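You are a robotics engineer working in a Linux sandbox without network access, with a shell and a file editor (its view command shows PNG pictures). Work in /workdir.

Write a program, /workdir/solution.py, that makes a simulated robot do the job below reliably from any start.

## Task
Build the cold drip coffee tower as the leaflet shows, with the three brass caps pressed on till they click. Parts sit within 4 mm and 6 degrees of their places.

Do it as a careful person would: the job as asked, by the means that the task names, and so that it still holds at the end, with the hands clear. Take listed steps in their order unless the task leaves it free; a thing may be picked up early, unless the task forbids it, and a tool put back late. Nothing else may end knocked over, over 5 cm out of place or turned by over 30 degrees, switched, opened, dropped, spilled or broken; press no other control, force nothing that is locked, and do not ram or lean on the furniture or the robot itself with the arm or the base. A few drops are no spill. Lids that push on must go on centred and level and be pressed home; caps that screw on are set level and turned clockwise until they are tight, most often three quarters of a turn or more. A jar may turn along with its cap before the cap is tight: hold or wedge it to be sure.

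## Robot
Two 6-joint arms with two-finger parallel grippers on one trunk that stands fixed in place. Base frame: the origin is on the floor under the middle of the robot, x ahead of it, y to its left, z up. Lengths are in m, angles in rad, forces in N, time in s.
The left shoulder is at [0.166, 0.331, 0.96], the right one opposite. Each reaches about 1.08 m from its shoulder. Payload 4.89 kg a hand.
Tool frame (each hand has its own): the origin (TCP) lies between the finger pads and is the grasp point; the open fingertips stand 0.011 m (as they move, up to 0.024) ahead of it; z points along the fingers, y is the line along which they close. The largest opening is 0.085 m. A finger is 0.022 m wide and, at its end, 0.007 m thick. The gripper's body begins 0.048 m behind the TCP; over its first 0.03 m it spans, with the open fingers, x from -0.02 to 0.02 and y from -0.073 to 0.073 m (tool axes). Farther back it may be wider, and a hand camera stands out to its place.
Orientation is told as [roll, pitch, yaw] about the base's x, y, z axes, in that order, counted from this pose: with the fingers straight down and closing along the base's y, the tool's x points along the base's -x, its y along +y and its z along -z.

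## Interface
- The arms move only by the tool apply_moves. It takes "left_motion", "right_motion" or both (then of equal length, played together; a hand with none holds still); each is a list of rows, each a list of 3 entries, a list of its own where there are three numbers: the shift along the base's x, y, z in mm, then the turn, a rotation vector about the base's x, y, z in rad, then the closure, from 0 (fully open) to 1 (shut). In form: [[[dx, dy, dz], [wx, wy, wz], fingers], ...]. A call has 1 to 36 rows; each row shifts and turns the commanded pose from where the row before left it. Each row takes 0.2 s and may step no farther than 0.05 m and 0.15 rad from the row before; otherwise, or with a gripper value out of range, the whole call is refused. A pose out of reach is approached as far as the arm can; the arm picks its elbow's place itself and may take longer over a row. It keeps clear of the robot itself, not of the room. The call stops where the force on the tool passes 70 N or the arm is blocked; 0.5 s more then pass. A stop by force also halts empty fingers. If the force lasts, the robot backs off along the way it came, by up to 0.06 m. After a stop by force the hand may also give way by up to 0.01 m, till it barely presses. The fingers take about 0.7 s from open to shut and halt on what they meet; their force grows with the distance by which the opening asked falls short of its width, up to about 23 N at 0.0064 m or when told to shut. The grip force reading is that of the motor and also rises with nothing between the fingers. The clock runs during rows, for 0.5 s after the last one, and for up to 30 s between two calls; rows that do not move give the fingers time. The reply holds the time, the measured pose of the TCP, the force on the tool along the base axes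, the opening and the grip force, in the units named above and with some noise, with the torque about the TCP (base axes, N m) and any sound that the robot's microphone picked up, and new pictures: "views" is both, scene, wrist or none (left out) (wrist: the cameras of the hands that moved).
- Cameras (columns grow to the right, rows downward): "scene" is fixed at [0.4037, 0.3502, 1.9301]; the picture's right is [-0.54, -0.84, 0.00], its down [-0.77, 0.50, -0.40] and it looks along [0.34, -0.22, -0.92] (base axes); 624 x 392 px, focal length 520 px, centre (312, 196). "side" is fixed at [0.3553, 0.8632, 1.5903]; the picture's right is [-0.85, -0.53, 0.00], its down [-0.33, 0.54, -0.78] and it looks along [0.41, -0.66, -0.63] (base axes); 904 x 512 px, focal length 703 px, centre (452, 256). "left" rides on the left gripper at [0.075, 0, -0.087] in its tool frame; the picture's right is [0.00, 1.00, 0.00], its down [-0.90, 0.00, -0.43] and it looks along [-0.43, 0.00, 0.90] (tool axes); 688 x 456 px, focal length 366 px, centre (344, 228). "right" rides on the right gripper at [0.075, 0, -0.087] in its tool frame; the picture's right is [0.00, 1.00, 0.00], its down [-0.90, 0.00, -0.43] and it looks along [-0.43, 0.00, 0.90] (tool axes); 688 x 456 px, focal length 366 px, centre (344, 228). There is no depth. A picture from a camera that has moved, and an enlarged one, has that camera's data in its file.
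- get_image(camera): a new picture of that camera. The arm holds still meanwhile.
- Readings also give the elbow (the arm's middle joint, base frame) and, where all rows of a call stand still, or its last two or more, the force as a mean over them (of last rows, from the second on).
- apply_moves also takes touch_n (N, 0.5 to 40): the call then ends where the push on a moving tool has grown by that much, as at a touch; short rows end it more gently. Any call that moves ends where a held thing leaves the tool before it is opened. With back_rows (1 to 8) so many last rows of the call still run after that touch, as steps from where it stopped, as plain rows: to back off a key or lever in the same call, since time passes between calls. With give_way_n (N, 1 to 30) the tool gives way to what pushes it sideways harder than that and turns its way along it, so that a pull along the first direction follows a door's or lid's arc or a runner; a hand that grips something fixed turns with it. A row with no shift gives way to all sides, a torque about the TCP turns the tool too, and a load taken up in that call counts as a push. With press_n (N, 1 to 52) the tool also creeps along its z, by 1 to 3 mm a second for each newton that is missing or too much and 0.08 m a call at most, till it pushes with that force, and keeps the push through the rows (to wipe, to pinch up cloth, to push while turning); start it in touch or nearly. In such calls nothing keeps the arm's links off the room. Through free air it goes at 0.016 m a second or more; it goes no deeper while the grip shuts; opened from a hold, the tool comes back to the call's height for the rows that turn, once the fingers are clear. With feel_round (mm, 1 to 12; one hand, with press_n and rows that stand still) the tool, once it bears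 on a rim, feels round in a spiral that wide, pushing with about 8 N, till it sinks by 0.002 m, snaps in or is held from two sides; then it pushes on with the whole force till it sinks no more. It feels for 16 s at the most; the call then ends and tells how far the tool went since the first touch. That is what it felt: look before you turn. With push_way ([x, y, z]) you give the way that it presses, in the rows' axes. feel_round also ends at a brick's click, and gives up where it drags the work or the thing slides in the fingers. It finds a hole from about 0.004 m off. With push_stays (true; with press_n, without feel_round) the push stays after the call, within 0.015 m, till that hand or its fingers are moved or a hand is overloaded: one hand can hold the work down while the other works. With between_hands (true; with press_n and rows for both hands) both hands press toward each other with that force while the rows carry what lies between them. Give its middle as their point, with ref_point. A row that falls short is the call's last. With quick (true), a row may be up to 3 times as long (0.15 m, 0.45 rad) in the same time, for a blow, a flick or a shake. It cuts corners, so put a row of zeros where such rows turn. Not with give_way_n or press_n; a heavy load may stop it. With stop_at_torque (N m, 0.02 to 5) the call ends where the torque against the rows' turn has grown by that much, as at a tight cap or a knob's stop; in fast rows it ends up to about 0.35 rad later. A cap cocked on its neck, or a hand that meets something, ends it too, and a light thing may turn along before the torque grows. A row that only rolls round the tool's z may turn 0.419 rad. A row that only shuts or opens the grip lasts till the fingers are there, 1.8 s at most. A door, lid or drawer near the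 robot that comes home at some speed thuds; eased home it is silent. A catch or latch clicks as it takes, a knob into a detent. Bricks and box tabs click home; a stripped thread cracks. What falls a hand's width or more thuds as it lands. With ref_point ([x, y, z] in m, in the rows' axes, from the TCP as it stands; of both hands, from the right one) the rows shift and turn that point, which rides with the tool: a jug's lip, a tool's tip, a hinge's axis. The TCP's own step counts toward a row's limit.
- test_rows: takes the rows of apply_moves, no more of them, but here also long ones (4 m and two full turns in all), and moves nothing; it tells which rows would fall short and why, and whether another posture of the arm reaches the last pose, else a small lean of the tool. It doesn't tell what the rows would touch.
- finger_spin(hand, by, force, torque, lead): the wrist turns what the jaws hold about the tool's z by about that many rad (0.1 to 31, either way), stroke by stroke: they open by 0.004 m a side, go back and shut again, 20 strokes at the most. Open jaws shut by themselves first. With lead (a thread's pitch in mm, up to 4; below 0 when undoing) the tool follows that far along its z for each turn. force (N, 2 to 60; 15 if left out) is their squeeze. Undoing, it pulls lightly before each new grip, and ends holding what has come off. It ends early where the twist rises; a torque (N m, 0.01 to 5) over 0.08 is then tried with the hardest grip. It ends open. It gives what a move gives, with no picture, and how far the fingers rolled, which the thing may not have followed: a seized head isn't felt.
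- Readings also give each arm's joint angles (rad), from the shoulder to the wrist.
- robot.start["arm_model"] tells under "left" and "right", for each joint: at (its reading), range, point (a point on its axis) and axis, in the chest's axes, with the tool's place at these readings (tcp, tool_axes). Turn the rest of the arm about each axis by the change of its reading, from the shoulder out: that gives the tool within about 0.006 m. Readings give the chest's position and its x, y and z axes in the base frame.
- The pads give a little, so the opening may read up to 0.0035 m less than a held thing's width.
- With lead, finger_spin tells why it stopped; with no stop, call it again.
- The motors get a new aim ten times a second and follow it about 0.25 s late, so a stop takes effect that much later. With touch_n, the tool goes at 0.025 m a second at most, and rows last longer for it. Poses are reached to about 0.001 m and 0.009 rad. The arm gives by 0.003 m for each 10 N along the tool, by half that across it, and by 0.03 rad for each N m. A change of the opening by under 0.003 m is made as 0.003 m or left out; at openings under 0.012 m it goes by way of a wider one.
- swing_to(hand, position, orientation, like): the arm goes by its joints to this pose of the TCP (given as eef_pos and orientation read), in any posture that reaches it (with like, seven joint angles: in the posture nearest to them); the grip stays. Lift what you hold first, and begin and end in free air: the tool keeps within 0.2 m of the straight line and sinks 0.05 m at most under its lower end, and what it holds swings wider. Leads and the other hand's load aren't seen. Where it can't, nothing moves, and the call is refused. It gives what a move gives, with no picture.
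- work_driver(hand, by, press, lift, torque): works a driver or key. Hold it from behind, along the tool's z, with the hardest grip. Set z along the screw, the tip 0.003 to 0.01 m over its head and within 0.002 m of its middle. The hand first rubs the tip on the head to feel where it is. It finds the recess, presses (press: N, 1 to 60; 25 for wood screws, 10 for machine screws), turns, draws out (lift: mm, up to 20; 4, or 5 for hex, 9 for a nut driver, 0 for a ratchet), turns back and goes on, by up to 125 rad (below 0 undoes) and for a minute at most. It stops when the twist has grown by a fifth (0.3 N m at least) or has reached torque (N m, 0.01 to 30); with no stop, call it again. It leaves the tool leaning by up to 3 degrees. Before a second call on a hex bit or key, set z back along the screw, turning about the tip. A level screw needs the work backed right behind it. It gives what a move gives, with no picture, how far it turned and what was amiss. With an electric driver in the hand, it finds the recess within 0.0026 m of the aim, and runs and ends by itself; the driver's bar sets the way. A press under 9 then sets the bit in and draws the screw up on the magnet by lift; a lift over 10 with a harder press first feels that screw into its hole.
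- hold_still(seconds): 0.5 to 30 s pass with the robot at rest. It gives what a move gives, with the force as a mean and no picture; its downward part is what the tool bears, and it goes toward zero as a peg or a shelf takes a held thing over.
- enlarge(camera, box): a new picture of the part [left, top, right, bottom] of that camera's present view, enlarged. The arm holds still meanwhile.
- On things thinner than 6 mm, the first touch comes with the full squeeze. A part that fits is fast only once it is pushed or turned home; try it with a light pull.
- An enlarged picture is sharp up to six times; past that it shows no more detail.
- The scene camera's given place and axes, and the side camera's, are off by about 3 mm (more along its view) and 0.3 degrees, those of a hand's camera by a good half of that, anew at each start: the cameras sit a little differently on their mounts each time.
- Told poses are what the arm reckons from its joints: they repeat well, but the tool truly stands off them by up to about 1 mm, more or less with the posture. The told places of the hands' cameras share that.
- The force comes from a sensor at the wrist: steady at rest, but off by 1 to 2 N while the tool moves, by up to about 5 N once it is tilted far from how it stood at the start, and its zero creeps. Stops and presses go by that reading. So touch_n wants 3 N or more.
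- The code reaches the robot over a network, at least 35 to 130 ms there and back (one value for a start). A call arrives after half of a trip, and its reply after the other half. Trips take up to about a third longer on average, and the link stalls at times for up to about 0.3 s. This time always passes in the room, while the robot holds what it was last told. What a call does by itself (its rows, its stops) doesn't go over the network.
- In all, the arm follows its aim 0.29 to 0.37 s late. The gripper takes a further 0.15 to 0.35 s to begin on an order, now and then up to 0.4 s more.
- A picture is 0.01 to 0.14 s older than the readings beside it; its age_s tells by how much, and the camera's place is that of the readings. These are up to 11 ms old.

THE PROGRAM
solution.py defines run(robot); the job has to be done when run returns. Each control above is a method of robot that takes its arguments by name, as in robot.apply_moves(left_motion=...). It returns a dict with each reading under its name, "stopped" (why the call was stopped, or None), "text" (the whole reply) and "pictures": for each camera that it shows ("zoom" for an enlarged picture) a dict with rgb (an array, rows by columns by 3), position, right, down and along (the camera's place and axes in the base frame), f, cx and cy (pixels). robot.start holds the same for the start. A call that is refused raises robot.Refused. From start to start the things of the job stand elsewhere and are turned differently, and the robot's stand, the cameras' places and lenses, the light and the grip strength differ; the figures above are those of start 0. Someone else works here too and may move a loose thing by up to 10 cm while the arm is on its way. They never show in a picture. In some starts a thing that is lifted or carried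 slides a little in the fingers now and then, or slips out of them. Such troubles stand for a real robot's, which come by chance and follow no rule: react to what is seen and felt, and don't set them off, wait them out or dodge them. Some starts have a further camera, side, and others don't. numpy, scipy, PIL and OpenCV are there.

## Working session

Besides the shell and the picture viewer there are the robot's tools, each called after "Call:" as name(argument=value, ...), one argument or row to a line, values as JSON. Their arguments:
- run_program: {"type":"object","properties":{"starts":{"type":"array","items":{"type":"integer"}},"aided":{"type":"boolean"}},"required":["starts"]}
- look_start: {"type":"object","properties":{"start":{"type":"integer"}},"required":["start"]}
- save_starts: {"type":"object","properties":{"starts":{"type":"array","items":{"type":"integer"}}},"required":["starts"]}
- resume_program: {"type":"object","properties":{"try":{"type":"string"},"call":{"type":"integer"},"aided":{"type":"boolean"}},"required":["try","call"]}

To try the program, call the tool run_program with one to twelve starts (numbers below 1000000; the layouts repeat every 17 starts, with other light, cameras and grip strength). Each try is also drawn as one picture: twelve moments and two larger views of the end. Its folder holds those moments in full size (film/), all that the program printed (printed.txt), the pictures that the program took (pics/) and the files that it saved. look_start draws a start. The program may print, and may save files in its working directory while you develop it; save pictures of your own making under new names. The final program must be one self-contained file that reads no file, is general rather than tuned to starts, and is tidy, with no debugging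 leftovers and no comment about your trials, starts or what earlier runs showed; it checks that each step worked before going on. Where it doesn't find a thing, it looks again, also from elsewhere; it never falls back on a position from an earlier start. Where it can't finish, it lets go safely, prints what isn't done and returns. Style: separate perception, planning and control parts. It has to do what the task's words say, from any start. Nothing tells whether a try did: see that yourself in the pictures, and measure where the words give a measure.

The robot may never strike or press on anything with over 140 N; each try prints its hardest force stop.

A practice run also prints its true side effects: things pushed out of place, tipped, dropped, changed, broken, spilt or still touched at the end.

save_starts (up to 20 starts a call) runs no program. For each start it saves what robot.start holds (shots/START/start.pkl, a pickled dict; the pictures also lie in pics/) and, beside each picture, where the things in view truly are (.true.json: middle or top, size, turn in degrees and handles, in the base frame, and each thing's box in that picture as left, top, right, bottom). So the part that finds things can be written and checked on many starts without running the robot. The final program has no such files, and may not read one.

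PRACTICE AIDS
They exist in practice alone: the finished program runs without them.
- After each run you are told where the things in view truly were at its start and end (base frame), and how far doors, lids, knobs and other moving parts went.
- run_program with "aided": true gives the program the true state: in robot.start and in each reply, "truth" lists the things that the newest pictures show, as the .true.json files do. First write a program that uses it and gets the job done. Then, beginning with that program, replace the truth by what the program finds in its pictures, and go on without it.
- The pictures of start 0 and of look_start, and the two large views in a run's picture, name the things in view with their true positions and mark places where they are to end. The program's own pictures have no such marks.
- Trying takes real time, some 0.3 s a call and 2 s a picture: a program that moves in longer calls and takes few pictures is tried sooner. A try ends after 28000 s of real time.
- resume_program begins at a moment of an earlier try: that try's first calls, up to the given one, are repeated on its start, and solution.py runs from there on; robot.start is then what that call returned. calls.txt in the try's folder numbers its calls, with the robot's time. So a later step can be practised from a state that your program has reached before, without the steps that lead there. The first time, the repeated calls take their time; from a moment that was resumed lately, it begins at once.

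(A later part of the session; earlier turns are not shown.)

```bash
cd /workdir; cat src/f_planning.py
```

```text
# ============================================================================
# Planning
# ============================================================================

ROOMY = 25 * MM
PAD_MARGIN, HAND_MARGIN, ARM_MARGIN = 1.2 * MM, 1 * MM, 8 * MM
# By how much the open fingers stand wider than the thing between them, and the cost of that.
SLACKS = {22 * MM: 0.0, 12 * MM: 0.5, 6 * MM: 1.5}


def gaps(things, balls):
    """The gap between each ball and the nearest thing or the table, cut off where it is roomy."""
    centres, radii = balls[..., :3].reshape(-1, 3), balls[..., 3].ravel()
    distance = centres[:, 2] - TABLE_HEIGHT
    for size in (radii < 16 * MM, radii >= 16 * MM):
        within = radii[size].max(initial=0) + ROOMY
        distance[size] = np.minimum(distance[size], distance_to(things, centres[size], within))
    return np.minimum(distance - radii, ROOMY).reshape(balls.shape[:-1])


def spare_room(arm, joints, opening, things):
    """For each set of joint angles, the room beyond the margins: at the pads, and at the rest of the arm."""
    spare, reached = np.full((len(joints), 2), -1.0), ~np.isnan(joints[:, 0])
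    if reached.any():
        hand, links = placed_balls(arm.poses(joints[reached]), hand_balls(opening)), arm.balls(joints[reached])
        camera, forearm = hand[:, -3:-2], links[:, :-4]
        folded = norm(camera[..., :3] - forearm[..., :3]) - camera[..., 3] - forearm[..., 3]
        at_hand, at_links = gaps(things, hand), np.minimum(gaps(things, links).min(1), folded.min(1) - 10 * MM)
        spare[reached, 0] = at_hand[:, :PAD_BALLS].min(1) - PAD_MARGIN
        spare[reached, 1] = np.minimum(at_hand[:, PAD_BALLS:].min(1) - HAND_MARGIN, at_links - ARM_MARGIN)
    return spare


def strain(joints, spare):
    """A cost for postures near the arm's limits and in tight places; endless where they are ruled out."""
    elbow, wrist, roll = joints[:, 2], np.abs(joints[:, 4]), np.abs(joints[:, 5])
    posture = 2 * np.maximum([0.65 - elbow, np.abs(wrist - np.pi / 2) - 0.8, roll - 2.6], 0).sum(0) + 0.1 * roll
    tightness = np.sum([2 * MM, 8 * MM] / (np.maximum(spare, 0) + 1.5 * MM), 1)
    return np.where(spare.min(1) > 0, posture + tightness, np.inf)


@dataclass(eq=False)
class Grip:
    """A way to hold a thing: the tool's pose in the thing's frame, and the width between the pads."""
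    hold: np.ndarray
    width: float
    cost: float = 0.0


# Where round things are gripped: the radius there, and heights over the foot, the best first.
BANDS = {"long post": (11.5, (90, 70, 110, 125)), "short post": (11.5, (70, 55, 90)), "carafe": (27, (72, 76)),
         "funnel": (28, (33, 36)), "chamber": (27.5, (66, 72)), "sieve": (28, (56, 58.5)),
         "spreader": (7.8, (19, 21)), "cap": (11, (12, 15)), "globe": (26.8, (116, 118)),
         "stopper": (29, (13, 15.5)), "needle": (10, (110, 112.5, 115))}
# Where else they may be gripped when they have fallen.
SPARE_BANDS = {"long post": [(11.5, (50, 32, 8)), (5, (153,))], "short post": [(11.5, (35, 100, 8)), (5, (123,))],
               "carafe": [(36, (28, 8))], "funnel": [(5.3, (3,))], "chamber": [(27.5, (28,)), (34, (47.5,))],
               "sieve": [(23.6, (32, 12))], "spreader": [(27, (8.5,)), (20.3, (3,))], "stopper": [(23.6, (3,))],
               "globe": [(34, (36.5,))], "needle": [(3, (80, 60, 40, 20))]}
TILTS = np.array([0, 12, 22, 30, 38, 45, 52, 60, 68, 76, 90, 105, 120, 135, 150, 165, 180]) * DEG


def pinch(contact, width, tilt, bite, aside=0):
    """The tool that pinches along y at the contact's pose, tilted about y.

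    Its tips are `bite` beyond the contact, and its pads' middle is `aside` from it (mm).
    """
    return contact @ turn(-Y * tilt) @ frame((aside * MM, 0, fingertip(width) - bite * MM), FINGERS_DOWN)


def round_grips(radius, heights, manner):
    tilts = steps(150, 4) * DEG if manner == "fine" else np.r_[TILTS, -TILTS[1:-1]]
    contacts = {"usual": [(16, 0), (10, 0), (5.5, 0)], "spare": [(10, 0), (5.5, 0), (3, 0)],
                "fine": [(7, 0), (3.5, 0), (4.5, 6), (4.5, -6)]}[manner]
    for (rank, height), tilt, (bite, aside) in itertools.product(enumerate(heights), tilts, contacts):
        hold = pinch(frame(Z * height * MM), 2 * radius * MM, tilt, bite, aside)
        sights = carry(inverse(hold @ CAMERA_MOUNT), [(0, 0, 0), (0, 0, -35 * MM)])
        unseen = np.sum(np.abs(np.arctan2(sights[:, 1], sights[:, 2])) > 28 * DEG)
        cost = 0.15 * rank + 4 / bite + 0.15 * abs(aside) + 0.5 * unseen + 0.7 * abs(tilt - 25 * DEG) ** 0.5
        yield Grip(hold, 2 * radius * MM, cost)


def end_grips(kind):
    """One pad goes on the thing's foot, the other one on its top."""
    shape = SHAPES[kind]
    for side, aside, bite in itertools.product((1, -1), steps(5, 2.5), (8, 5.5, 3.5, 2)):
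        contact = frame(shape.middle) @ turn(X * side * np.pi / 2)
        yield Grip(pinch(contact, shape.high[2], 0, bite, aside), shape.high[2], 1 + 4 / bite + 0.1 * abs(aside))


def plate_grips():
    """One finger goes into the middle hole, the other one on the edge."""
    board = SHAPES["plate"].solids[0]
    for side, half_turn, tilt in itertools.product(range(4), (0, np.pi), steps(32, 4) * DEG):
        finger = 11 * MM / np.cos(tilt) + board.half[2] * abs(np.tan(tilt))
        width = board.half[1] - np.sqrt(board.holes[0, 2] ** 2 - finger ** 2)
        contact = turn(Z * side * np.pi / 2) @ upright((0, width / 2 - board.half[1], board.half[2]), half_turn)
        for bite in (12, 4):
            yield Grip(pinch(contact, width, tilt, bite), width, 6 / bite + 5 * abs(tilt) + 240 * tilt ** 4)


def is_clean(kind, grip):
    """Whether nothing but the pads' faces touches the thing in this grip."""
    balls = placed_balls(grip.hold[None], hand_balls(grip.width))[0, PAD_BALLS:]
    room = SHAPES[kind].distance(balls[:, :3], 60 * MM) - balls[:, 3]
    return room.min() > 3.5 * MM and pad_gap(Thing(kind, np.eye(4)), grip.hold, grip.width) > -0.45 * MM


@cache
def grip_sets(kind, manner):
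    """The usual, the fine, the spare or the endwise grips, in sets of about one width."""
    if manner == "endwise":
        sets = [end_grips(kind)] if kind in ("cap", "spreader", "stopper") else []
    elif manner == "spare":
        sets = [round_grips(*spare, manner) for spare in SPARE_BANDS.get(kind, [])]
    else:
        sets = [plate_grips() if kind == "plate" else round_grips(*BANDS[kind], manner)]
    return list(filter(None, ([grip for grip in grips if is_clean(kind, grip)] for grips in sets)))


@dataclass
class Load:
    """A thing in a hand: the grip that is planned with, the hold as measured, and how it showed when it was gripped.

    `illusion` is the shift, in the tool's frame, from where the thing is to where the hand's camera shows it.
    """
    thing: Thing
    arm: Arm
    grip: Grip
    hold: np.ndarray
    support: float
    illusion: np.ndarray
    in_doubt: bool = False


@dataclass
class Access:
    """How a hand gets at a thing: its pose there, the shifts by which it leaves, and by how much it cuts the margins.

    `meant` is the thing's pose in the tool's frame once the fingers have shut on it.
    """
    tool: np.ndarray
    meant: np.ndarray
    opening: float
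    empty_way: np.ndarray
    loaded_way: np.ndarray
    leeway: float


class Site:
    """The ways in which one arm can hold a thing at one pose, by grip and by spin about the thing's axis.

    With skews (degrees about the upright), also the ways in which the pads turn the thing as they shut.
    """

    def __init__(self, arm, thing, others, grips, rise=0.0, step=15, leeway=0.0, skews=(0,)):
        self.arm, self.thing, self.others, self.rise, self.leeway, self.accesses = arm, thing, others, rise, leeway, {}
        spins = np.arange(0, 1 if thing.kind == "plate" else 360, step)
        turns = grid(skews, spins) * DEG
        poses = np.array([spun(thing, skew) @ thing.pose @ turn(Z * spin) for skew, spin in turns])
        self.spins = turns[:, 1]
        tools = poses @ np.array([grip.hold for grip in grips])[:, None]
        joints = arm.joints(tools.reshape(-1, 4, 4))
        joints[tools[..., 2, 2].ravel() > 0.3] = np.nan
        costs = [strain(batch, spare_room(arm, batch, grips[0].width, others) + leeway)
                 for batch in np.array_split(joints, len(joints) // 3000 + 1)]
        self.grips, self.tools = grips, tools
        self.costs = np.concatenate(costs).reshape(tools.shape[:2]) + 5 * np.abs(turns[:, 0])

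    def narrowed(self):
        """Drops the grips that are ruled out; None if all are."""
        kept = np.flatnonzero(np.isfinite(self.costs.min(1)))
        self.grips, self.tools, self.costs = [self.grips[k] for k in kept], self.tools[kept], self.costs[kept]
        return self if len(kept) else None

    def along(self, tool, shifts, opening, things):
        joints = self.arm.joints(np.array([shifted(tool, shift) for shift in shifts]))
        spare = spare_room(self.arm, joints, opening, things) + self.leeway
        jumps = np.r_[False, np.abs(np.diff(joints, axis=0)).max(1) > 0.5]
        return np.where(jumps, np.inf, strain(joints, spare))

    def empty_way(self, tool, width):
        """The cost, the opening and the shift of the best straight way out for the open hand."""
        back, ways = -tool[:3, 2], []
        itself = self.thing.shape.distance
        directions = [back, unit(back + Z), Z, unit(back * [1, 1, 0] + 0.05 * Z)]
        for (rank, direction), slack in itertools.product(enumerate(directions), SLACKS):
            opening, shifts = min(width + slack, FULL_OPENING), np.outer(np.linspace(0, 0.1, 15), direction)
            balls = placed_balls(np.array([inverse(self.thing.pose) @ shifted(tool, shift) for shift in shifts]),
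                                 hand_balls(opening))
            room = (itself(balls[..., :3].reshape(-1, 3), 60 * MM).reshape(len(shifts), -1) - balls[..., 3]).min(1)
            costs = np.where(room > 2 * MM - self.leeway, self.along(tool, shifts, opening, self.others), np.inf)
            costs = np.maximum.accumulate(costs) + 12 * (0.1 - norm(shifts)) + 0.3 * rank + SLACKS[slack]
            end = int(np.argmin(np.where(room > 8 * MM, costs, np.inf)[7:])) + 7
            ways.append((costs[end], opening, shifts[end]))
            if costs[end] < 2 + SLACKS[slack]:
                break
        return min(ways, key=lambda way: way[0])

    def loaded_way(self, tool, width):
        """The cost and the shift of a straight way out that brings the held thing clear of the others."""
        skin = carry(self.thing.pose, self.thing.shape.skin)
        lengths = np.arange(0, 0.15, 0.006)
        back = unit(-tool[:3, 2] * [1, 1, 0] - 0.01 * X)
        sideways = [unit(carry(turn(Z * yaw * DEG), back) + slope * Z)
                    for yaw, slope in [(0, 0.25)] + [(yaw, 0.04) for yaw in (0, 40, -40, 90, -90)]]
        for direction in [Z] if self.rise else [Z] + sideways:
            shifts = np.outer(lengths, direction)
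            room = distance_to(self.others, (skin + shifts[:, None]).reshape(-1, 3), ROOMY).reshape(len(shifts), -1).min(1)
            costs = np.where(room > min(room[0], 0) - 1.5 * MM, self.along(tool, shifts, width, self.others), np.inf)
            costs = np.maximum.accumulate(costs) + 80 * np.maximum(18 * MM - room, 0)
            costs += 50 * np.maximum(max(self.rise, 20 * MM) + 16 * MM - lengths, 0) + lengths
            end = int(np.argmin(np.where((room > 5 * MM) & (lengths > self.rise), costs, np.inf)))
            if end:
                return costs[end], shifts[end]
        return np.inf, None

    def settle(self, index):
        """The access by a grip's cheapest spin; None while that spin's cost is still being raised to its true one."""
        key = index, int(np.argmin(self.costs[index]))
        if key in self.accesses:
            return self.accesses[key]
        tool, width = self.tools[key], self.grips[index].width
        cost, loaded = self.loaded_way(tool, width)
        if np.isfinite(cost):
            empty_cost, opening, empty = self.empty_way(tool, width)
            meant = inverse(turn(Z * self.spins[key[1]]) @ self.grips[index].hold)
            cost, self.accesses[key] = (cost + empty_cost) / 2, Access(tool, meant, opening, empty, loaded, self.leeway)
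        self.costs[key] = max(cost - 0.4, self.costs[key])
        return None


def common_grip(sites, limit=np.inf):
    """The cheapest grip that suits all the sites, as (cost, grip, accesses); None if none is under the limit."""
    own = np.array([grip.cost for grip in sites[0].grips])
    while True:
        totals = own + sum(site.costs.min(1) for site in sites)
        index = int(np.argmin(totals))
        if not totals[index] < limit:
            return None
        accesses = [site.settle(index) for site in sites]
        if None not in accesses:
            return totals[index], sites[0].grips[index], accesses


@dataclass
class Transfer:
    """One arm takes a thing to a pose; `depth` is how far the thing goes into or onto something there."""
    arm: Arm
    grip: Grip
    pick: Access
    target: np.ndarray
    depth: float
    cost: float


RACK_DEPTHS = {"globe": 34, "chamber": 45, "funnel": 18, "needle": 100, "long post": 15, "short post": 15}
# The leans at which things are put down on the bare table.
TABLE_LEANS = {"plate": 0, "carafe": 0, "sieve": 0, "spreader": 0, "stopper": 0, "cap": 90, "long post": 90,
               "short post": 90, "needle": 86, "funnel": 48, "chamber": 75, "globe": 70}


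def free_spots(kind, others, count):
    """Places on the table with room for a thing and for a hand over it."""
    spots = grid(np.arange(0.66, 0.9, 0.02), np.arange(-0.5, 0.5, 0.02), [TABLE_HEIGHT])
    columns = (spots[:, None] + np.outer([0.008, 0.03, 0.06, 0.16, 0.28], Z)).reshape(-1, 3)
    room = distance_to(others, columns, 0.2).reshape(len(spots), -1).min(1)
    breadth = norm(SHAPES[kind].hull[:, :2]).max()
    merits = np.where((room > breadth + 30 * MM) & (spots[:, 0] > TABLE_EDGE + breadth + 30 * MM),
                      np.minimum(room, breadth + 0.09) - 0.15 * np.abs(spots[:, 1]), -np.inf)
    for _ in range(count):
        if np.isfinite(merits.max()):
            spot = spots[np.argmax(merits)]
            merits[norm(spots - spot) < 0.11] = -np.inf
            yield spot


def table_places(kind, lean, others):
    yaws = (0, 90, 180, 270) if kind == "plate" else (180, 135, 225, 90, 270, 0) if lean else (0,)
    for spot in free_spots(kind, others, 5):
        yield from ((upright(spot, yaw * DEG) @ rest_pose(kind, lean), 0.0) for yaw in yaws)


def parking_places(kind, others):
    """Poses, with their depths, in which a thing can be put down for a while."""
    for slot in World(others).free_slots(kind):
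        depth = RACK_DEPTHS.get(kind, 0) * MM
        yield from ((slot @ turn(Z * yaw), depth) for yaw in np.arange(0, 360, 90 if kind == "plate" else 360) * DEG)
    yield from table_places(kind, TABLE_LEANS[kind], others)


ARMS = [Arm(hand) for hand in HANDS]
# Ever wider searches for a way to pick a thing up: arms, manners of grip with their steps in spin, leeway and surcharge.
SEARCHES = [(ARMS, {"usual": 15}, 0, 0), (ARMS, {"endwise": 5, "fine": 5, "spare": 10}, 0, 0),
            (ARMS + [Arm(hand, flipped=True) for hand in HANDS], {"endwise": 1.5, "fine": 6, "spare": 6}, 3 * MM, 8)]
GOOD_TRANSFER, REGRIP_SAVING = 6.0, 2.0


def pick_sites(thing, others, search=SEARCHES[0]):
    arms, manners, leeway, _ = search
    skews = (0, 10, -10, 20, -20) if leeway and thing.kind == "cap" else (0,)
    sites = [Site(arm, thing, others, grips, 0, step, leeway, skews).narrowed()
             for arm in arms for manner, step in manners.items() for grips in grip_sets(thing.kind, manner)]
    return sorted(filter(None, sites), key=lambda site: site.costs.min())


def pick_cost(thing, others):
    """How hard it is to pick the thing up at all."""
    best = np.inf
    for search in SEARCHES:
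        for site in pick_sites(thing, others, search) if best > GOOD_TRANSFER + search[3] else []:
            best = min(best, (common_grip([site], best) or [np.inf])[0] + search[3])
    return best


def best_transfer(picks, target, others, depth, limit=np.inf):
    """The cheapest transfer from one of the sites to the target pose."""
    best = None
    for pick in picks:
        if pick.costs.min() < limit:
            found = common_grip([pick, Site(pick.arm, Thing(pick.thing.kind, target), others, pick.grips, depth)], limit)
            if found:
                limit, grip, (access, _) = found
                best = Transfer(pick.arm, grip, access, target, depth, limit)
    return best


def plan_transfers(thing, others, target, depth, later=None):
    """The transfers that bring a thing to its target: straight there, or else by way of a parking place.

    With `later`, the things that will stand about when its turn comes, it is parked now in any case.
    """
    best, least = [], np.inf
    for search in SEARCHES:
        surcharge = search[3]
        picks = pick_sites(thing, others, search) if least > GOOD_TRANSFER + surcharge + 1 else []
        picks = [site for site in picks if common_grip([site], least - surcharge)]
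        direct = None if later else best_transfer(picks, target, others, depth, least - surcharge)
        if direct:
            best, least = [direct], direct.cost + surcharge
        for pose, sunk in parking_places(thing.kind, later or others) if picks and least > GOOD_TRANSFER else []:
            limit, regrip = least - surcharge + REGRIP_SAVING, pick_sites(Thing(thing.kind, pose), later or others)
            second = best_transfer(regrip, target, later or others, depth, limit)
            first = second and best_transfer(picks, pose, others, sunk, limit - second.cost)
            if first:
                best, least = [first, second], first.cost + second.cost + surcharge - REGRIP_SAVING
                if second.cost < GOOD_TRANSFER:
                    break
    return best


def plan_righting(thing, others):
    """For a thing that no plan suits: a transfer to a free place, as nearly upright as the hand can turn it."""
    for search in SEARCHES:
        picks = [site for site in pick_sites(thing, others, search) if common_grip([site])]
        for lean in sorted((0, 30, 55, 75, 90), reverse=thing.kind == "cap") if picks else ():
            for pose, depth in table_places(thing.kind, lean, others):
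                transfer = best_transfer(picks, pose, others, depth)
                if transfer:
                    return transfer
    return None


def plan_putting(load, target, depth, others):
    """How the hand gets at the target with the thing as it holds it; None if it can't."""
    for leeway in (0, 3 * MM):
        found = common_grip([Site(load.arm, Thing(load.thing.kind, target), others, [load.grip], depth, 5, leeway)])
        if found:
            return found[2][0]
    return None


def plan_leaving(load, tool, others):
    """The opening and the shift with which the hand gets clear of what it has held."""
    thing = Thing(load.thing.kind, tool @ inverse(load.hold))
    cost, opening, way = Site(load.arm, thing, others, [load.grip], leeway=3 * MM).empty_way(tool, load.grip.width)
    return (opening, way) if np.isfinite(cost) else (min(load.grip.width + 6 * MM, FULL_OPENING), 0 * way)


class Router:
    """Finds an arm's way through free air, as corners in joint space."""

    LEVERS = np.array([0.9, 0.9, 0.6, 0.35, 0.3, 0.18])
    # Ever wider searches: the number of chance detours, and the room that is wanted beyond the margins.
    TRIES = [(0, 10 * MM), (30, 10 * MM), (90, 10 * MM), (91, 4 * MM), (200, 1 * MM)]

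    def __init__(self, arm, things, opening, load=np.zeros((0, 3))):
        self.arm, self.things, self.opening = arm, things, opening
        self.load = np.c_[load, np.zeros(len(load))]

    def room(self, joints):
        load = gaps(self.things, placed_balls(self.arm.poses(joints), self.load))
        return np.minimum(spare_room(self.arm, joints, self.opening, self.things).min(1), load.min(1, initial=ROOMY))

    def is_clear(self, joints, ends, rooms, wanted):
        """Whether each posture has room enough; near the ends it needs hardly more than they have."""
        poses, away = self.arm.poses(joints), norm((joints[:, None] - ends) * self.LEVERS)
        needed = np.minimum((np.minimum(rooms, 0.6 * rooms) - 1 * MM + 12 * wanted * away).min(1), wanted)
        over_table = min(TABLE_EDGE + 0.04, self.arm.poses(ends)[:, 0, 3].min() - 0.02)
        nearest = over_table if len(self.load) and wanted > 5 * MM else 0.33
        return (self.room(joints) > needed) & (poses[:, 0, 3] > nearest) & (poses[:, 2, 3] < 1.45)

    def detours(self, ends, count):
        """Postures above and before the two ends, and so many by chance about and under the way between them."""
        chance = np.random.default_rng(count)
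        shifts = grid([0, -0.06, -0.16], [0], [0, 0.03, 0.07, 0.12, 0.18, 0.27])[1:]
        shares = np.r_[np.repeat([0, 1], len(shifts)), np.clip(chance.uniform(-0.4, 1.4, count), 0, 1)]
        poses = self.arm.poses(ends[0] + shares[:, None] * (ends[1] - ends[0]))
        strays = chance.uniform((-0.3, -0.2, -0.05), (0.05, 0.2, 0.35), (count, 3)) * chance.uniform(0.1, 1, (count, 1))
        poses[:, :3, 3] += np.vstack([shifts, shifts, strays])
        if len(self.load):
            lowered = poses.copy()
            lowered[:, 2, 3] -= self.heights(poses) - chance.uniform(0.14, 0.4, len(poses)) ** 2
            poses = np.vstack([poses, lowered])
        joints = self.arm.joints(poses)
        return joints[~np.isnan(joints[:, 0])]

    def heights(self, poses):
        """How high the load hangs over the table."""
        return placed_balls(poses, self.load)[..., 2].min(1) - TABLE_HEIGHT

    def hazards(self, corners):
        """The weight of each leg: a load is best carried low, and far from the table's edge."""
        if not len(self.load):
            return 1
        poses = self.arm.poses(corners)
        hazards = 1 + 25 * self.heights(poses) * (1 + 6 * np.maximum(TABLE_EDGE + 0.2 - poses[:, 0, 3], 0))
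        return np.add.outer(hazards, hazards) / 2

    def route(self, start, goal):
        ends = np.array([start, goal])
        rooms = self.room(ends)
        for count, wanted in self.TRIES[2 if len(self.load) else 0:]:
            detours = self.detours(ends, count)
            corners = np.vstack([ends, detours[self.is_clear(detours, ends, rooms, wanted)]])
            lengths, clear = norm((corners[:, None] - corners) * self.LEVERS), set()
            costs = lengths * self.hazards(corners) + 0.1
            while True:
                onward, path = dijkstra(costs, indices=1, return_predecessors=True)[1], [0]
                while onward[path[-1]] >= 0:
                    path.append(onward[path[-1]])
                if path[-1] != 1:
                    break
                for leg in sorted(set(zip(path, path[1:])) - clear, key=min):
                    joints = np.linspace(*corners[list(leg)], int(lengths[leg] / (12 * MM)) + 8)
                    if not all(self.is_clear(part, ends, rooms, wanted).all() for part in (joints[3::6], joints)):
                        costs[leg] = costs[leg[::-1]] = np.inf
                        break
                    clear.add(leg)
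                else:
                    return corners[path]
        return None


def plan_looks(world, points, distances, arms, former_eyes):
    """Arms and their joint angles from which the hand's camera sees the points anew, the best first."""
    aim, looks = points.mean(0), []
    slants = [(0, 0)] + list(itertools.product((20, 38, 55, 70), range(0, 360, 30)))
    for (slant, bearing), distance in itertools.product(slants, distances):
        sight = upright(aim, bearing * DEG) @ turn(Y * (np.pi - slant * DEG)) @ frame(-Z * distance)
        tools = np.array([sight @ turn(Z * roll) @ turn(-X * 8 * DEG) for roll in np.arange(0, 360, 45) * DEG])
        likeness = max([unit(eye - aim) @ -sight[:3, 2] for eye in former_eyes], default=0)
        cost = 0.3 * abs(slant - 25) * DEG + distance + 10 * max(likeness - 0.8, 0)
        looks.append((sight[:3, 3], cost, tools @ inverse(CAMERA_MOUNT)))
    options = []
    for arm in arms:
        joints = arm.joints(np.vstack([tools for _, _, tools in looks]))
        room = spare_room(arm, joints, FULL_OPENING, world.things + world.lost)
        costs = strain(joints, room - 8 * MM).reshape(len(looks), -1)
        for (eye, cost, _), rolls, postures in zip(looks, costs, joints.reshape(len(looks), -1, 6)):
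            seen = in_sight(eye, points, world.things).mean() if np.isfinite(rolls.min()) else 0
            if seen:
                options.append((cost + 0.2 * rolls.min() - 3 * seen, arm, postures[np.argmin(rolls)]))
    return [option[1:] for option in sorted(options, key=lambda option: option[0])]
```

```bash
cd /workdir; cat src/g_control.py; cat dev/drop.py dev/dbg.py dev/build.py
```

```text
# ============================================================================
# Control
# ============================================================================

class Trouble(Exception):
    """Something didn't go as planned; the job takes stock and tries again."""


class NoWay(Trouble):
    """There is no free way for an arm; it hasn't moved."""


class Hopeless(Exception):
    """The job can't be finished."""


MOST_ROWS, ROW_SHIFT, ROW_TURN = 36, 0.044, 0.13


def eased(length):
    """Shares of a way that would take `length` rows at full speed, with a gentle start and end."""
    for count in itertools.count(1):
        speeds = np.minimum(np.minimum(np.arange(count), np.arange(count)[::-1]) / 2.5 + 0.2, 1)
        if speeds.sum() >= length:
            return np.cumsum(speeds) / speeds.sum()


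def straight(start, end, pace=1.0):
    length = max(apart(start, end) / ROW_SHIFT, norm(turn_between(start, end)) / ROW_TURN)
    return [blend(start, end, share) for share in eased(length / pace)]


def swept(arm, start, end, pace):
    """The tool's poses, row by row, while the joints go evenly from start to end."""
    joints = np.linspace(start, end, 60)
    poses = arm.poses(joints)
    turns = Rotation.from_matrix(poses[1:, :3, :3] @ poses[:-1, :3, :3].transpose(0, 2, 1)).magnitude()
    rows = np.max([norm(np.diff(poses[:, :3, 3], axis=0)) / ROW_SHIFT, turns / ROW_TURN,
                   np.abs(np.diff(joints, axis=0)).max(1) / 0.2], 0)
    marks = np.r_[0, np.cumsum(rows + 1e-9)]
    shares = np.interp(eased(marks[-1] / pace) * marks[-1], marks, np.linspace(0, 1, len(marks)))
    return list(arm.poses(start + shares[:, None] * (end - start)))


class Body:
    """The robot: its readings, its moves and its pictures."""

    def __init__(self, robot):
        self.robot, self.reading = robot, robot.start
        self.closures = {hand: 1 - min(self.opening(hand) / FULL_OPENING, 1) for hand in HANDS}
        self.mounts, self.greys = dict.fromkeys(HANDS, CAMERA_MOUNT), {}
        self.slipped, self.sounds = False, []

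    def tool(self, hand):
        rotation = Rotation.from_euler("xyz", self.reading[f"{hand}_orientation"]).as_matrix()
        return frame(self.reading[f"{hand}_eef_pos"], rotation @ FINGERS_DOWN)

    def joints(self, hand):
        return np.delete(self.reading[f"{hand}_joint angles"], 2)

    def arm(self, hand):
        return Arm(hand, bool(self.joints(hand)[4] < 0))

    def opening(self, hand):
        return self.reading[f"{hand}_grip_width"]

    @property
    def clicked(self):
        return bool({"click", "snap"} & set(self.sounds))

    def call(self, control, **arguments):
        try:
            reply = getattr(self.robot, control)(**arguments)
        except self.robot.Refused as refusal:
            raise Trouble(f"the robot refused a move ({refusal})") from None
        self.reading = {**self.reading, **reply}
        self.sounds += reply.get("heard", "").replace(",", " ").split()
        self.slipped |= "left the tool" in (reply["stopped"] or "")
        return reply

    def follow(self, paths, **options):
        """Leads each hand through its poses, one a row; tells why the move was stopped, if it was."""
        count = max(map(len, paths.values()))
        for rows in np.array_split(np.arange(count), -(-count // MOST_ROWS)):
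            motions = {}
            for hand, path in paths.items():
                poses = [self.tool(hand)] + [path[min(row, len(path) - 1)] for row in rows]
                motions[f"{hand}_motion"] = [
                    [((after - before)[:3, 3] / MM).tolist(), turn_between(before, after).tolist(), self.closures[hand]]
                    for before, after in zip(poses, poses[1:])]
            stopped = self.call("apply_moves", **motions, **options)["stopped"]
            if stopped:
                return stopped
        return None

    def go(self, paths, **options):
        """Like follow, for moves that must arrive."""
        stopped = self.follow(paths, **options)
        for hand, path in paths.items():
            if stopped or apart(self.tool(hand), path[-1]) > 6 * MM:
                raise Trouble(f"the {hand} hand didn't arrive ({stopped})")

    def move(self, hand, pose, pace=0.5):
        self.go({hand: straight(self.tool(hand), pose, pace)})

    def feel_along(self, hand, pose, force):
        """Goes slowly straight to a pose, and gives up at a touch."""
        start = self.tool(hand)
        count = int(apart(start, pose) / (4.5 * MM)) + 2
        self.go({hand: [blend(start, pose, share) for share in np.linspace(0, 1, count)[1:]]}, touch_n=force)

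    def press_down(self, hand, force):
        """Presses straight down with this force, and eases off again."""
        path = [shifted(self.tool(hand), -Z * depth) for depth in np.linspace(0, 5 + 0.8 * force, 30)[1:] * MM]
        if not self.follow({hand: path}, touch_n=force):
            self.follow({hand: [shifted(self.tool(hand), (self.tool(hand) - path[-1])[:3, 3])]})

    def travel(self, arm, corners, pace):
        path = []
        for start, end in zip(corners, corners[1:]):
            leg = swept(arm, start, end, pace)
            if path and len(path + leg) > MOST_ROWS:
                self.go({arm.hand: path})
                path = []
            path += leg
        self.go({arm.hand: path})

    def swing(self, arm):
        """Swings an arm's wrist over, into the posture of this one."""
        pose = arm.poses(arm.threshold[None])[0]
        angles = Rotation.from_matrix(pose[:3, :3] @ FINGERS_DOWN).as_euler("xyz")
        self.call("swing_to", hand=arm.hand, position=pose[:3, 3].tolist(), orientation=angles.tolist(),
                  like=np.insert(arm.threshold, 2, 0).tolist())
        if self.arm(arm.hand) != arm:
            raise Trouble(f"the {arm.hand} wrist didn't swing over")

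    def stand(self, hand, rows=1, **options):
        return self.call("apply_moves", **{f"{hand}_motion": [[[0, 0, 0], [0, 0, 0], self.closures[hand]]] * rows}, **options)

    def set_fingers(self, hand, opening):
        closure = float(np.clip(1 - opening / FULL_OPENING, 0, 1))
        if abs(closure - self.closures[hand]) > 0.01:
            self.closures[hand] = closure
            self.stand(hand)
            self.slipped = False

    def seen_tool(self, hand, picture):
        """The tool's pose for a picture of its camera, whose axes are told more finely than the tool's own."""
        axes = np.c_[picture["right"], picture["down"], picture["along"]] @ CAMERA_MOUNT[:3, :3].T
        return frame(self.tool(hand)[:3, 3], Rotation.from_matrix(axes).as_matrix())

    def hand_balls(self, hand, tool):
        return placed_balls(tool[None], hand_balls(min(round(self.opening(hand), 3), FULL_OPENING)))[0]

    def look(self, hand):
        """A view from a hand's camera, and the tool's pose in it."""
        picture = self.stand(hand, views="wrist")["pictures"][hand]
        tool = self.seen_tool(hand, picture)
        return View(picture, tool @ self.mounts[hand], self.hand_balls(hand, tool)[:-3], self.greys.get(hand)), tool

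    def overlook(self):
        """A view from the fixed camera."""
        picture = self.call("get_image", camera="scene")["pictures"]["scene"]
        camera = frame(picture["position"], np.c_[picture["right"], picture["down"], picture["along"]])
        balls = [self.hand_balls(hand, self.tool(hand)) for hand in HANDS]
        balls += [self.arm(hand).balls(self.joints(hand)[None])[0] for hand in HANDS]
        return View(picture, camera, np.vstack(balls), self.greys.get("scene"))
# ---- practice harness: lets parts fall on purpose (never part of the final file)
_D=dict(rng=None,done=set(),step=None)
_P={'long post':.25,'short post':.25,'plate':.12,'cap':.4}
_DEP={'carafe':['funnel'],'chamber':['sieve','spreader'],'sieve':['spreader'],'globe':['stopper','needle'],'stopper':['needle']}
_travel=Body.travel
def _drop_travel(self,arm,corners,pace):
    j=_S['job']; st=_D['step']; load=j.handler.load
    if _D['rng'] is None: _D['rng']=np.random.default_rng(int(abs(np.asarray(self.robot.start['pictures']['scene']['position']).sum())*1e4))
    rng=_D['rng']
    if not load or load.arm.hand!=arm.hand or st is None or st.name in _D['done'] or load.thing.kind!=st.kind: return _travel(self,arm,corners,pace)
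    _D['done'].add(st.name)
    if rng.random()>_P.get(st.kind,.65): return _travel(self,arm,corners,pace)
    path=sum([swept(arm,a,b,pace) for a,b in zip(corners,corners[1:])],[])
    k=min(int(rng.integers(3,10) if rng.random()<.5 else rng.integers(3,max(len(path),4))),len(path)); h=arm.hand
    self.go({h:path[:k]})
    p=self.tool(h)@inverse(load.hold); log('  DROP',st.name,'row',k,len(path),carry(p,load.thing.shape.middle)/MM,'lean %.0f'%(lean_of(p)/DEG))
    self.set_fingers(h,min(load.grip.width+14*MM,FULL_OPENING)); self.stand(h,2); self.set_fingers(h,0); self.slipped=True
    raise Trouble('harness drop')
Body.travel=_drop_travel
_wrap(Job,'fit_part',before=lambda self,step:_D.update(step=step))
def _noway(r,th,others):
    if not r:
        st=_D['step']; j=_S['job']; 
        th.placed=True; raise Hopeless('no way')
_wrap(None,'plan_righting',after=_noway)
Job.MOST_ATTEMPTS=9; Scout.MOST_LOOKS=18
def _harness(robot):
    job=Job(robot); job.clear_done=False; skipped=[]
    left=Job.steps_left; Job.steps_left=lambda self:[s for s in left(self) if s.name not in skipped]
    while True:
        try: job.build(); break
        except Hopeless as r:
            st=job.steps_left()[0] if job.steps_left() else None
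            log('  GIVEUP',st and st.name,r); print('GIVEUP',st and st.name,r)
            if not st or 'post' in st.kind or st.kind=='plate' or len(skipped)>8: break
            for k,c in job.world.missing().items():
                KIT[k]-=c
            job.world.lost.clear(); skipped+=[st.name]+_DEP.get(st.name,[])
            if any(not job.world.all(s.kind,False) for s in job.steps_left()): break
    job.finish()
_run=_harness
# ---- development wrapper (never part of the final file)
import time, pickle, traceback, os, re
_L=open('log.txt','w'); _S=dict(n=0,truth=None,t=0,job=None,recs=[],t0=time.time(),c0=time.process_time())
np.set_printoptions(precision=1,suppress=True,linewidth=200)
def log(*a): print(*a,file=_L,flush=True)
_NAMES={'tower base':'base','tower plate':'plate','drip funnel':'funnel','coffee chamber':'chamber','filter sieve':'sieve','drip spreader':'spreader','water globe':'globe','globe stopper':'stopper'}
def _wrap(cls,name,before=None,after=None):
    f=getattr(cls,name) if cls else globals()[name]
    def g(*a,**k):
        if before: before(*a,**k)
        r=f(*a,**k)
        if after: after(r,*a,**k)
        return r
    setattr(cls,name,g) if cls else globals().__setitem__(name,g)
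def _call(r,self,control,**k):
    _S['n']+=1; _S['t']=r.get('t',_S['t'])
    for c,pic in r.get('pictures',{}).items(): _S['truth']=r.get('truth'); _S[c]=_S.get(c,0)+1; pic['name']='%s%d'%(c,_S[c])
    if control in('get_image','enlarge','test_rows'): return
    h='left' if 'left_motion' in k else 'right'
    extra={a:b for a,b in r.items() if not re.match('left|right|chest|t$|text|pictures|stopped|truth',a)}
    if r['stopped'] or extra or 'press_n' in k: log('    #%d t=%.0f'%(_S['n'],_S['t']),{a:b for a,b in k.items() if 'motion' not in a},'|',(r['stopped'] or '').split(';')[0].replace('the force on the tool changed by as much as was asked','touch'),extra,'F',r.get(h+'_force'),'z %.1f'%(r[h+'_eef_pos'][2]/MM))
_wrap(Body,'call',after=_call)
def _true(th):
    T=_S['truth']; T=T['things'] if isinstance(T,dict) else T or []
    c=[t for t in T if _NAMES.get(t['name'],t['name'])==th.kind]
    if not c: return ''
    t=min(c,key=lambda t:norm(np.array(t['centre'])-th.middle)); 
    return 'err %s tilt %s'%((th.middle-t['centre'])/MM,t['tilt'])
def _show(tag,r,parts,v,others,pivot):
    p=parts[-1]; q=p.moved(r.motion)
    log('     ',tag,v.picture.get('name'),p.kind,len(parts),'d',(carry(r.motion,pivot)-pivot)/MM,'w%.1f'%(norm(turn_between(np.eye(4),r.motion))/DEG),'sup %.2f n %d'%(r.support,r.seen),'lean %.1f'%(lean_of(q.pose)/DEG),_true(q))
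    _S['recs'].append(dict(tag=tag,name=v.picture.get('name'),camera=v.camera,blockers=v.blockers,grey=v.grey,parts=[(t.kind,t.pose) for t in parts],others=[(t.kind,t.pose) for t in others],motion=r.motion,truth=_S['truth']))
import sys
def _fit(r,self,freedom,*a,**k):
    who=sys._getframe(2).f_code.co_name
    if who in('grasp','verify','fit_bearers','fit_illusion'): _show(who,r,self.parts,self.views[0],self.others,freedom.pivot)
_wrap(EdgeFitter,'fit',after=_fit)
_wrap(None,'fit_in_hand',after=lambda r,th,tool,o,v,others,usual: _show('SLID' if r[1] else 'hand',r[0],[th],v,others,th.position))
def _conf(r,th,views,others,*a):
    if sys._getframe(2).f_code.co_name=='pick': _show('pre c%.2f'%r.colour,Fit(r.thing.pose@inverse(th.pose),r.support),[th],views[0],others,th.middle)
    elif _S['job'].built: log('      sight',th.kind,r.thing.middle/MM,'lean %.0f yaw %.0f sup %.2f col %.2f ov %.2f'%(lean_of(r.thing.pose)/DEG,np.arctan2(*r.thing.pose[1::-1,2])/DEG,r.support,r.colour,r.overlap),_true(r.thing))
_wrap(None,'confirm',after=_conf)
def _tilt(g):
    z=g.hold[:3,2]; x=g.hold[:3,0]; return 'E' if abs(g.hold[2,1])>.9 else round(np.degrees(np.arctan2(-x[2],-z[2])))
def _desc(p): return '+'.join(f'{x.arm.hand[0]}{"F"*x.arm.flipped}{_tilt(x.grip)}/h{x.grip.hold[2,3]/MM:.0f}/{x.cost:.1f}' for x in p) or 'FAIL'
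_wrap(None,'plan_transfers',after=lambda r,th,*a,**k: log('  plan',th.kind,th.middle/MM,_desc(r)))
def _step(self,step):
    log('STEP',step.name,'#%d t=%.0f real=%.0f cpu=%.0f'%(_S['n'],_S['t'],time.time()-_S['t0'],time.process_time()-_S['c0']))
    pickle.dump(dict(things=[(t.kind,t.pose,t.placed) for t in self.world.things],built={k:self.world.things.index(v) for k,v in self.built.items() if v in self.world.things},mounts=self.body.mounts,greys=self.body.greys,closures=self.body.closures),open('state%03d.pkl'%_S['n'],'wb'))
    pickle.dump(_S['recs'],open('recs.pkl','wb'))
_wrap(Job,'fit_part',before=_step)
_wrap(Handler,'lower',after=lambda r,self,*a,**k: log('    lowered to %.1f'%(r/MM),'lateral',(self.body.tool(self.load.arm.hand)-a[0])[:2,3]/MM))
_wrap(Pilot,'look_at',after=lambda r,self,p,*a,**k: log('  look',p.mean(0)/MM,len(p),r and (r.picture['name'],r.eye/MM),self.world.missing()))
_wrap(Body,'set_fingers',after=lambda r,self,h,o: o==0 and log('    shut #%d'%_S['n'],self.opening(h)/MM,self.reading[h+'_grasp_force']))
_wrap(Trouble,'__init__',before=lambda self,*a: log('  !! #%d'%_S['n'],*a))
_wrap(Job,'__init__',after=lambda r,self,robot: _S.update(job=self))
def _vrec(v): return dict(name=v.picture.get('name'),camera=v.camera,blockers=v.blockers,grey=v.grey)
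def _truths(kinds):
    T=_S['truth']; T=T['things'] if isinstance(T,dict) else T or []
    return [t for t in T if _NAMES.get(t['name'],t['name']) in kinds]
_recover=Scout.recover
def _recover2(self,lost):
    w=self.world; n=_S['n']; rec=_S['rec']=dict(things=[(t.kind,t.pose) for t in w.things],lost={lost.kind:[lost.pose]},far=[],views=[],truth=[],missing={lost.kind:1})
    before=list(w.things); c0=time.process_time()
    try: _recover(self,lost)
    finally:
        rec['found']=[(t.kind,t.pose) for t in w.things if t not in before]; pickle.dump(rec,open('search%03d.pkl'%n,'wb'))
        loose={(tuple(t['centre']),t['tilt']) for t in rec['truth'] if all(norm(b.middle-t['centre'])>12*MM for b in before if b.kind==lost.kind)}
        log('  SEARCH',n,lost.kind,'from',lost.middle/MM,'looks',len(rec['views']),'cpu %.0f'%(time.process_time()-c0),'found',[(Thing(k,p).middle/MM,round(lean_of(p)/DEG)) for k,p in rec['found']],'truth',list(loose)[:3])
Scout.recover=_recover2
def _added(r,self,view):
    _S['rec']['views'].append(_vrec(view)); _S['rec']['truth']+=_truths([self.kind])
    for g in self.guesses[:1]:
        e=np.hstack([c.rate(self.kind,g[None,:3],self.axes(g[None]),1,128) for c in self.clues])
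        log('      best',g[:3]/MM,'lean %.0f'%(norm(g[3:5])/DEG),' '.join('%.0f(%.0f)'%(100*a,10*b) for a,b in e.T if b>.2))
_wrap(Hunt,'add',after=_added)
def _noway0(r,th,others):
    if not r:
        j=_S['job']; st=j.steps_left()[0]
        pickle.dump(dict(kind=th.kind,pose=th.pose,others=[(t.kind,t.pose) for t in others],target=st.target(j.built),depth=st.depth*MM),open('noway%03d.pkl'%_S['n'],'wb'))
    else: log('  righting',_desc([r]),'lean %.0f'%(lean_of(r.target)/DEG))
_wrap(None,'plan_righting',after=_noway0)
RESUME=None
def _resume(self):
    j=_S['job']; s=pickle.load(open(RESUME,'rb')); self.world.things[:]=[Thing(*t) for t in s['things']]
    j.built.update({k:self.world.things[i] for k,i in s['built'].items()}); self.body.mounts,self.body.greys,self.body.closures=s['mounts'],s['greys'],s['closures']
_run=run
def run(robot):
    if RESUME: Scout.survey=_resume
    try: _run(robot)
    except Exception: traceback.print_exc(limit=-4); traceback.print_exc(file=_L)
    log('END #%d t=%.0f real=%.0f cpu=%.0f'%(_S['n'],_S['t'],time.time()-_S['t0'],time.process_time()-_S['c0']))
    pickle.dump(_S['recs'],open('recs.pkl','wb'))
    print('built',len(_S['job'].built)-1,'t=%.0f'%_S['t'])
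import glob,sys
src=''.join(open(f).read() for f in sorted(glob.glob('/workdir/src/*.py')))
open('/workdir/dev/sol.py','w').write(src)
extra=''.join('\n\n'+open(f).read() for f in sys.argv[1:])
open('/workdir/solution.py','w').write(src.rstrip('\n')+'\n'+extra) if (len(sys.argv)>1 or 'def run(' in src) else None
```

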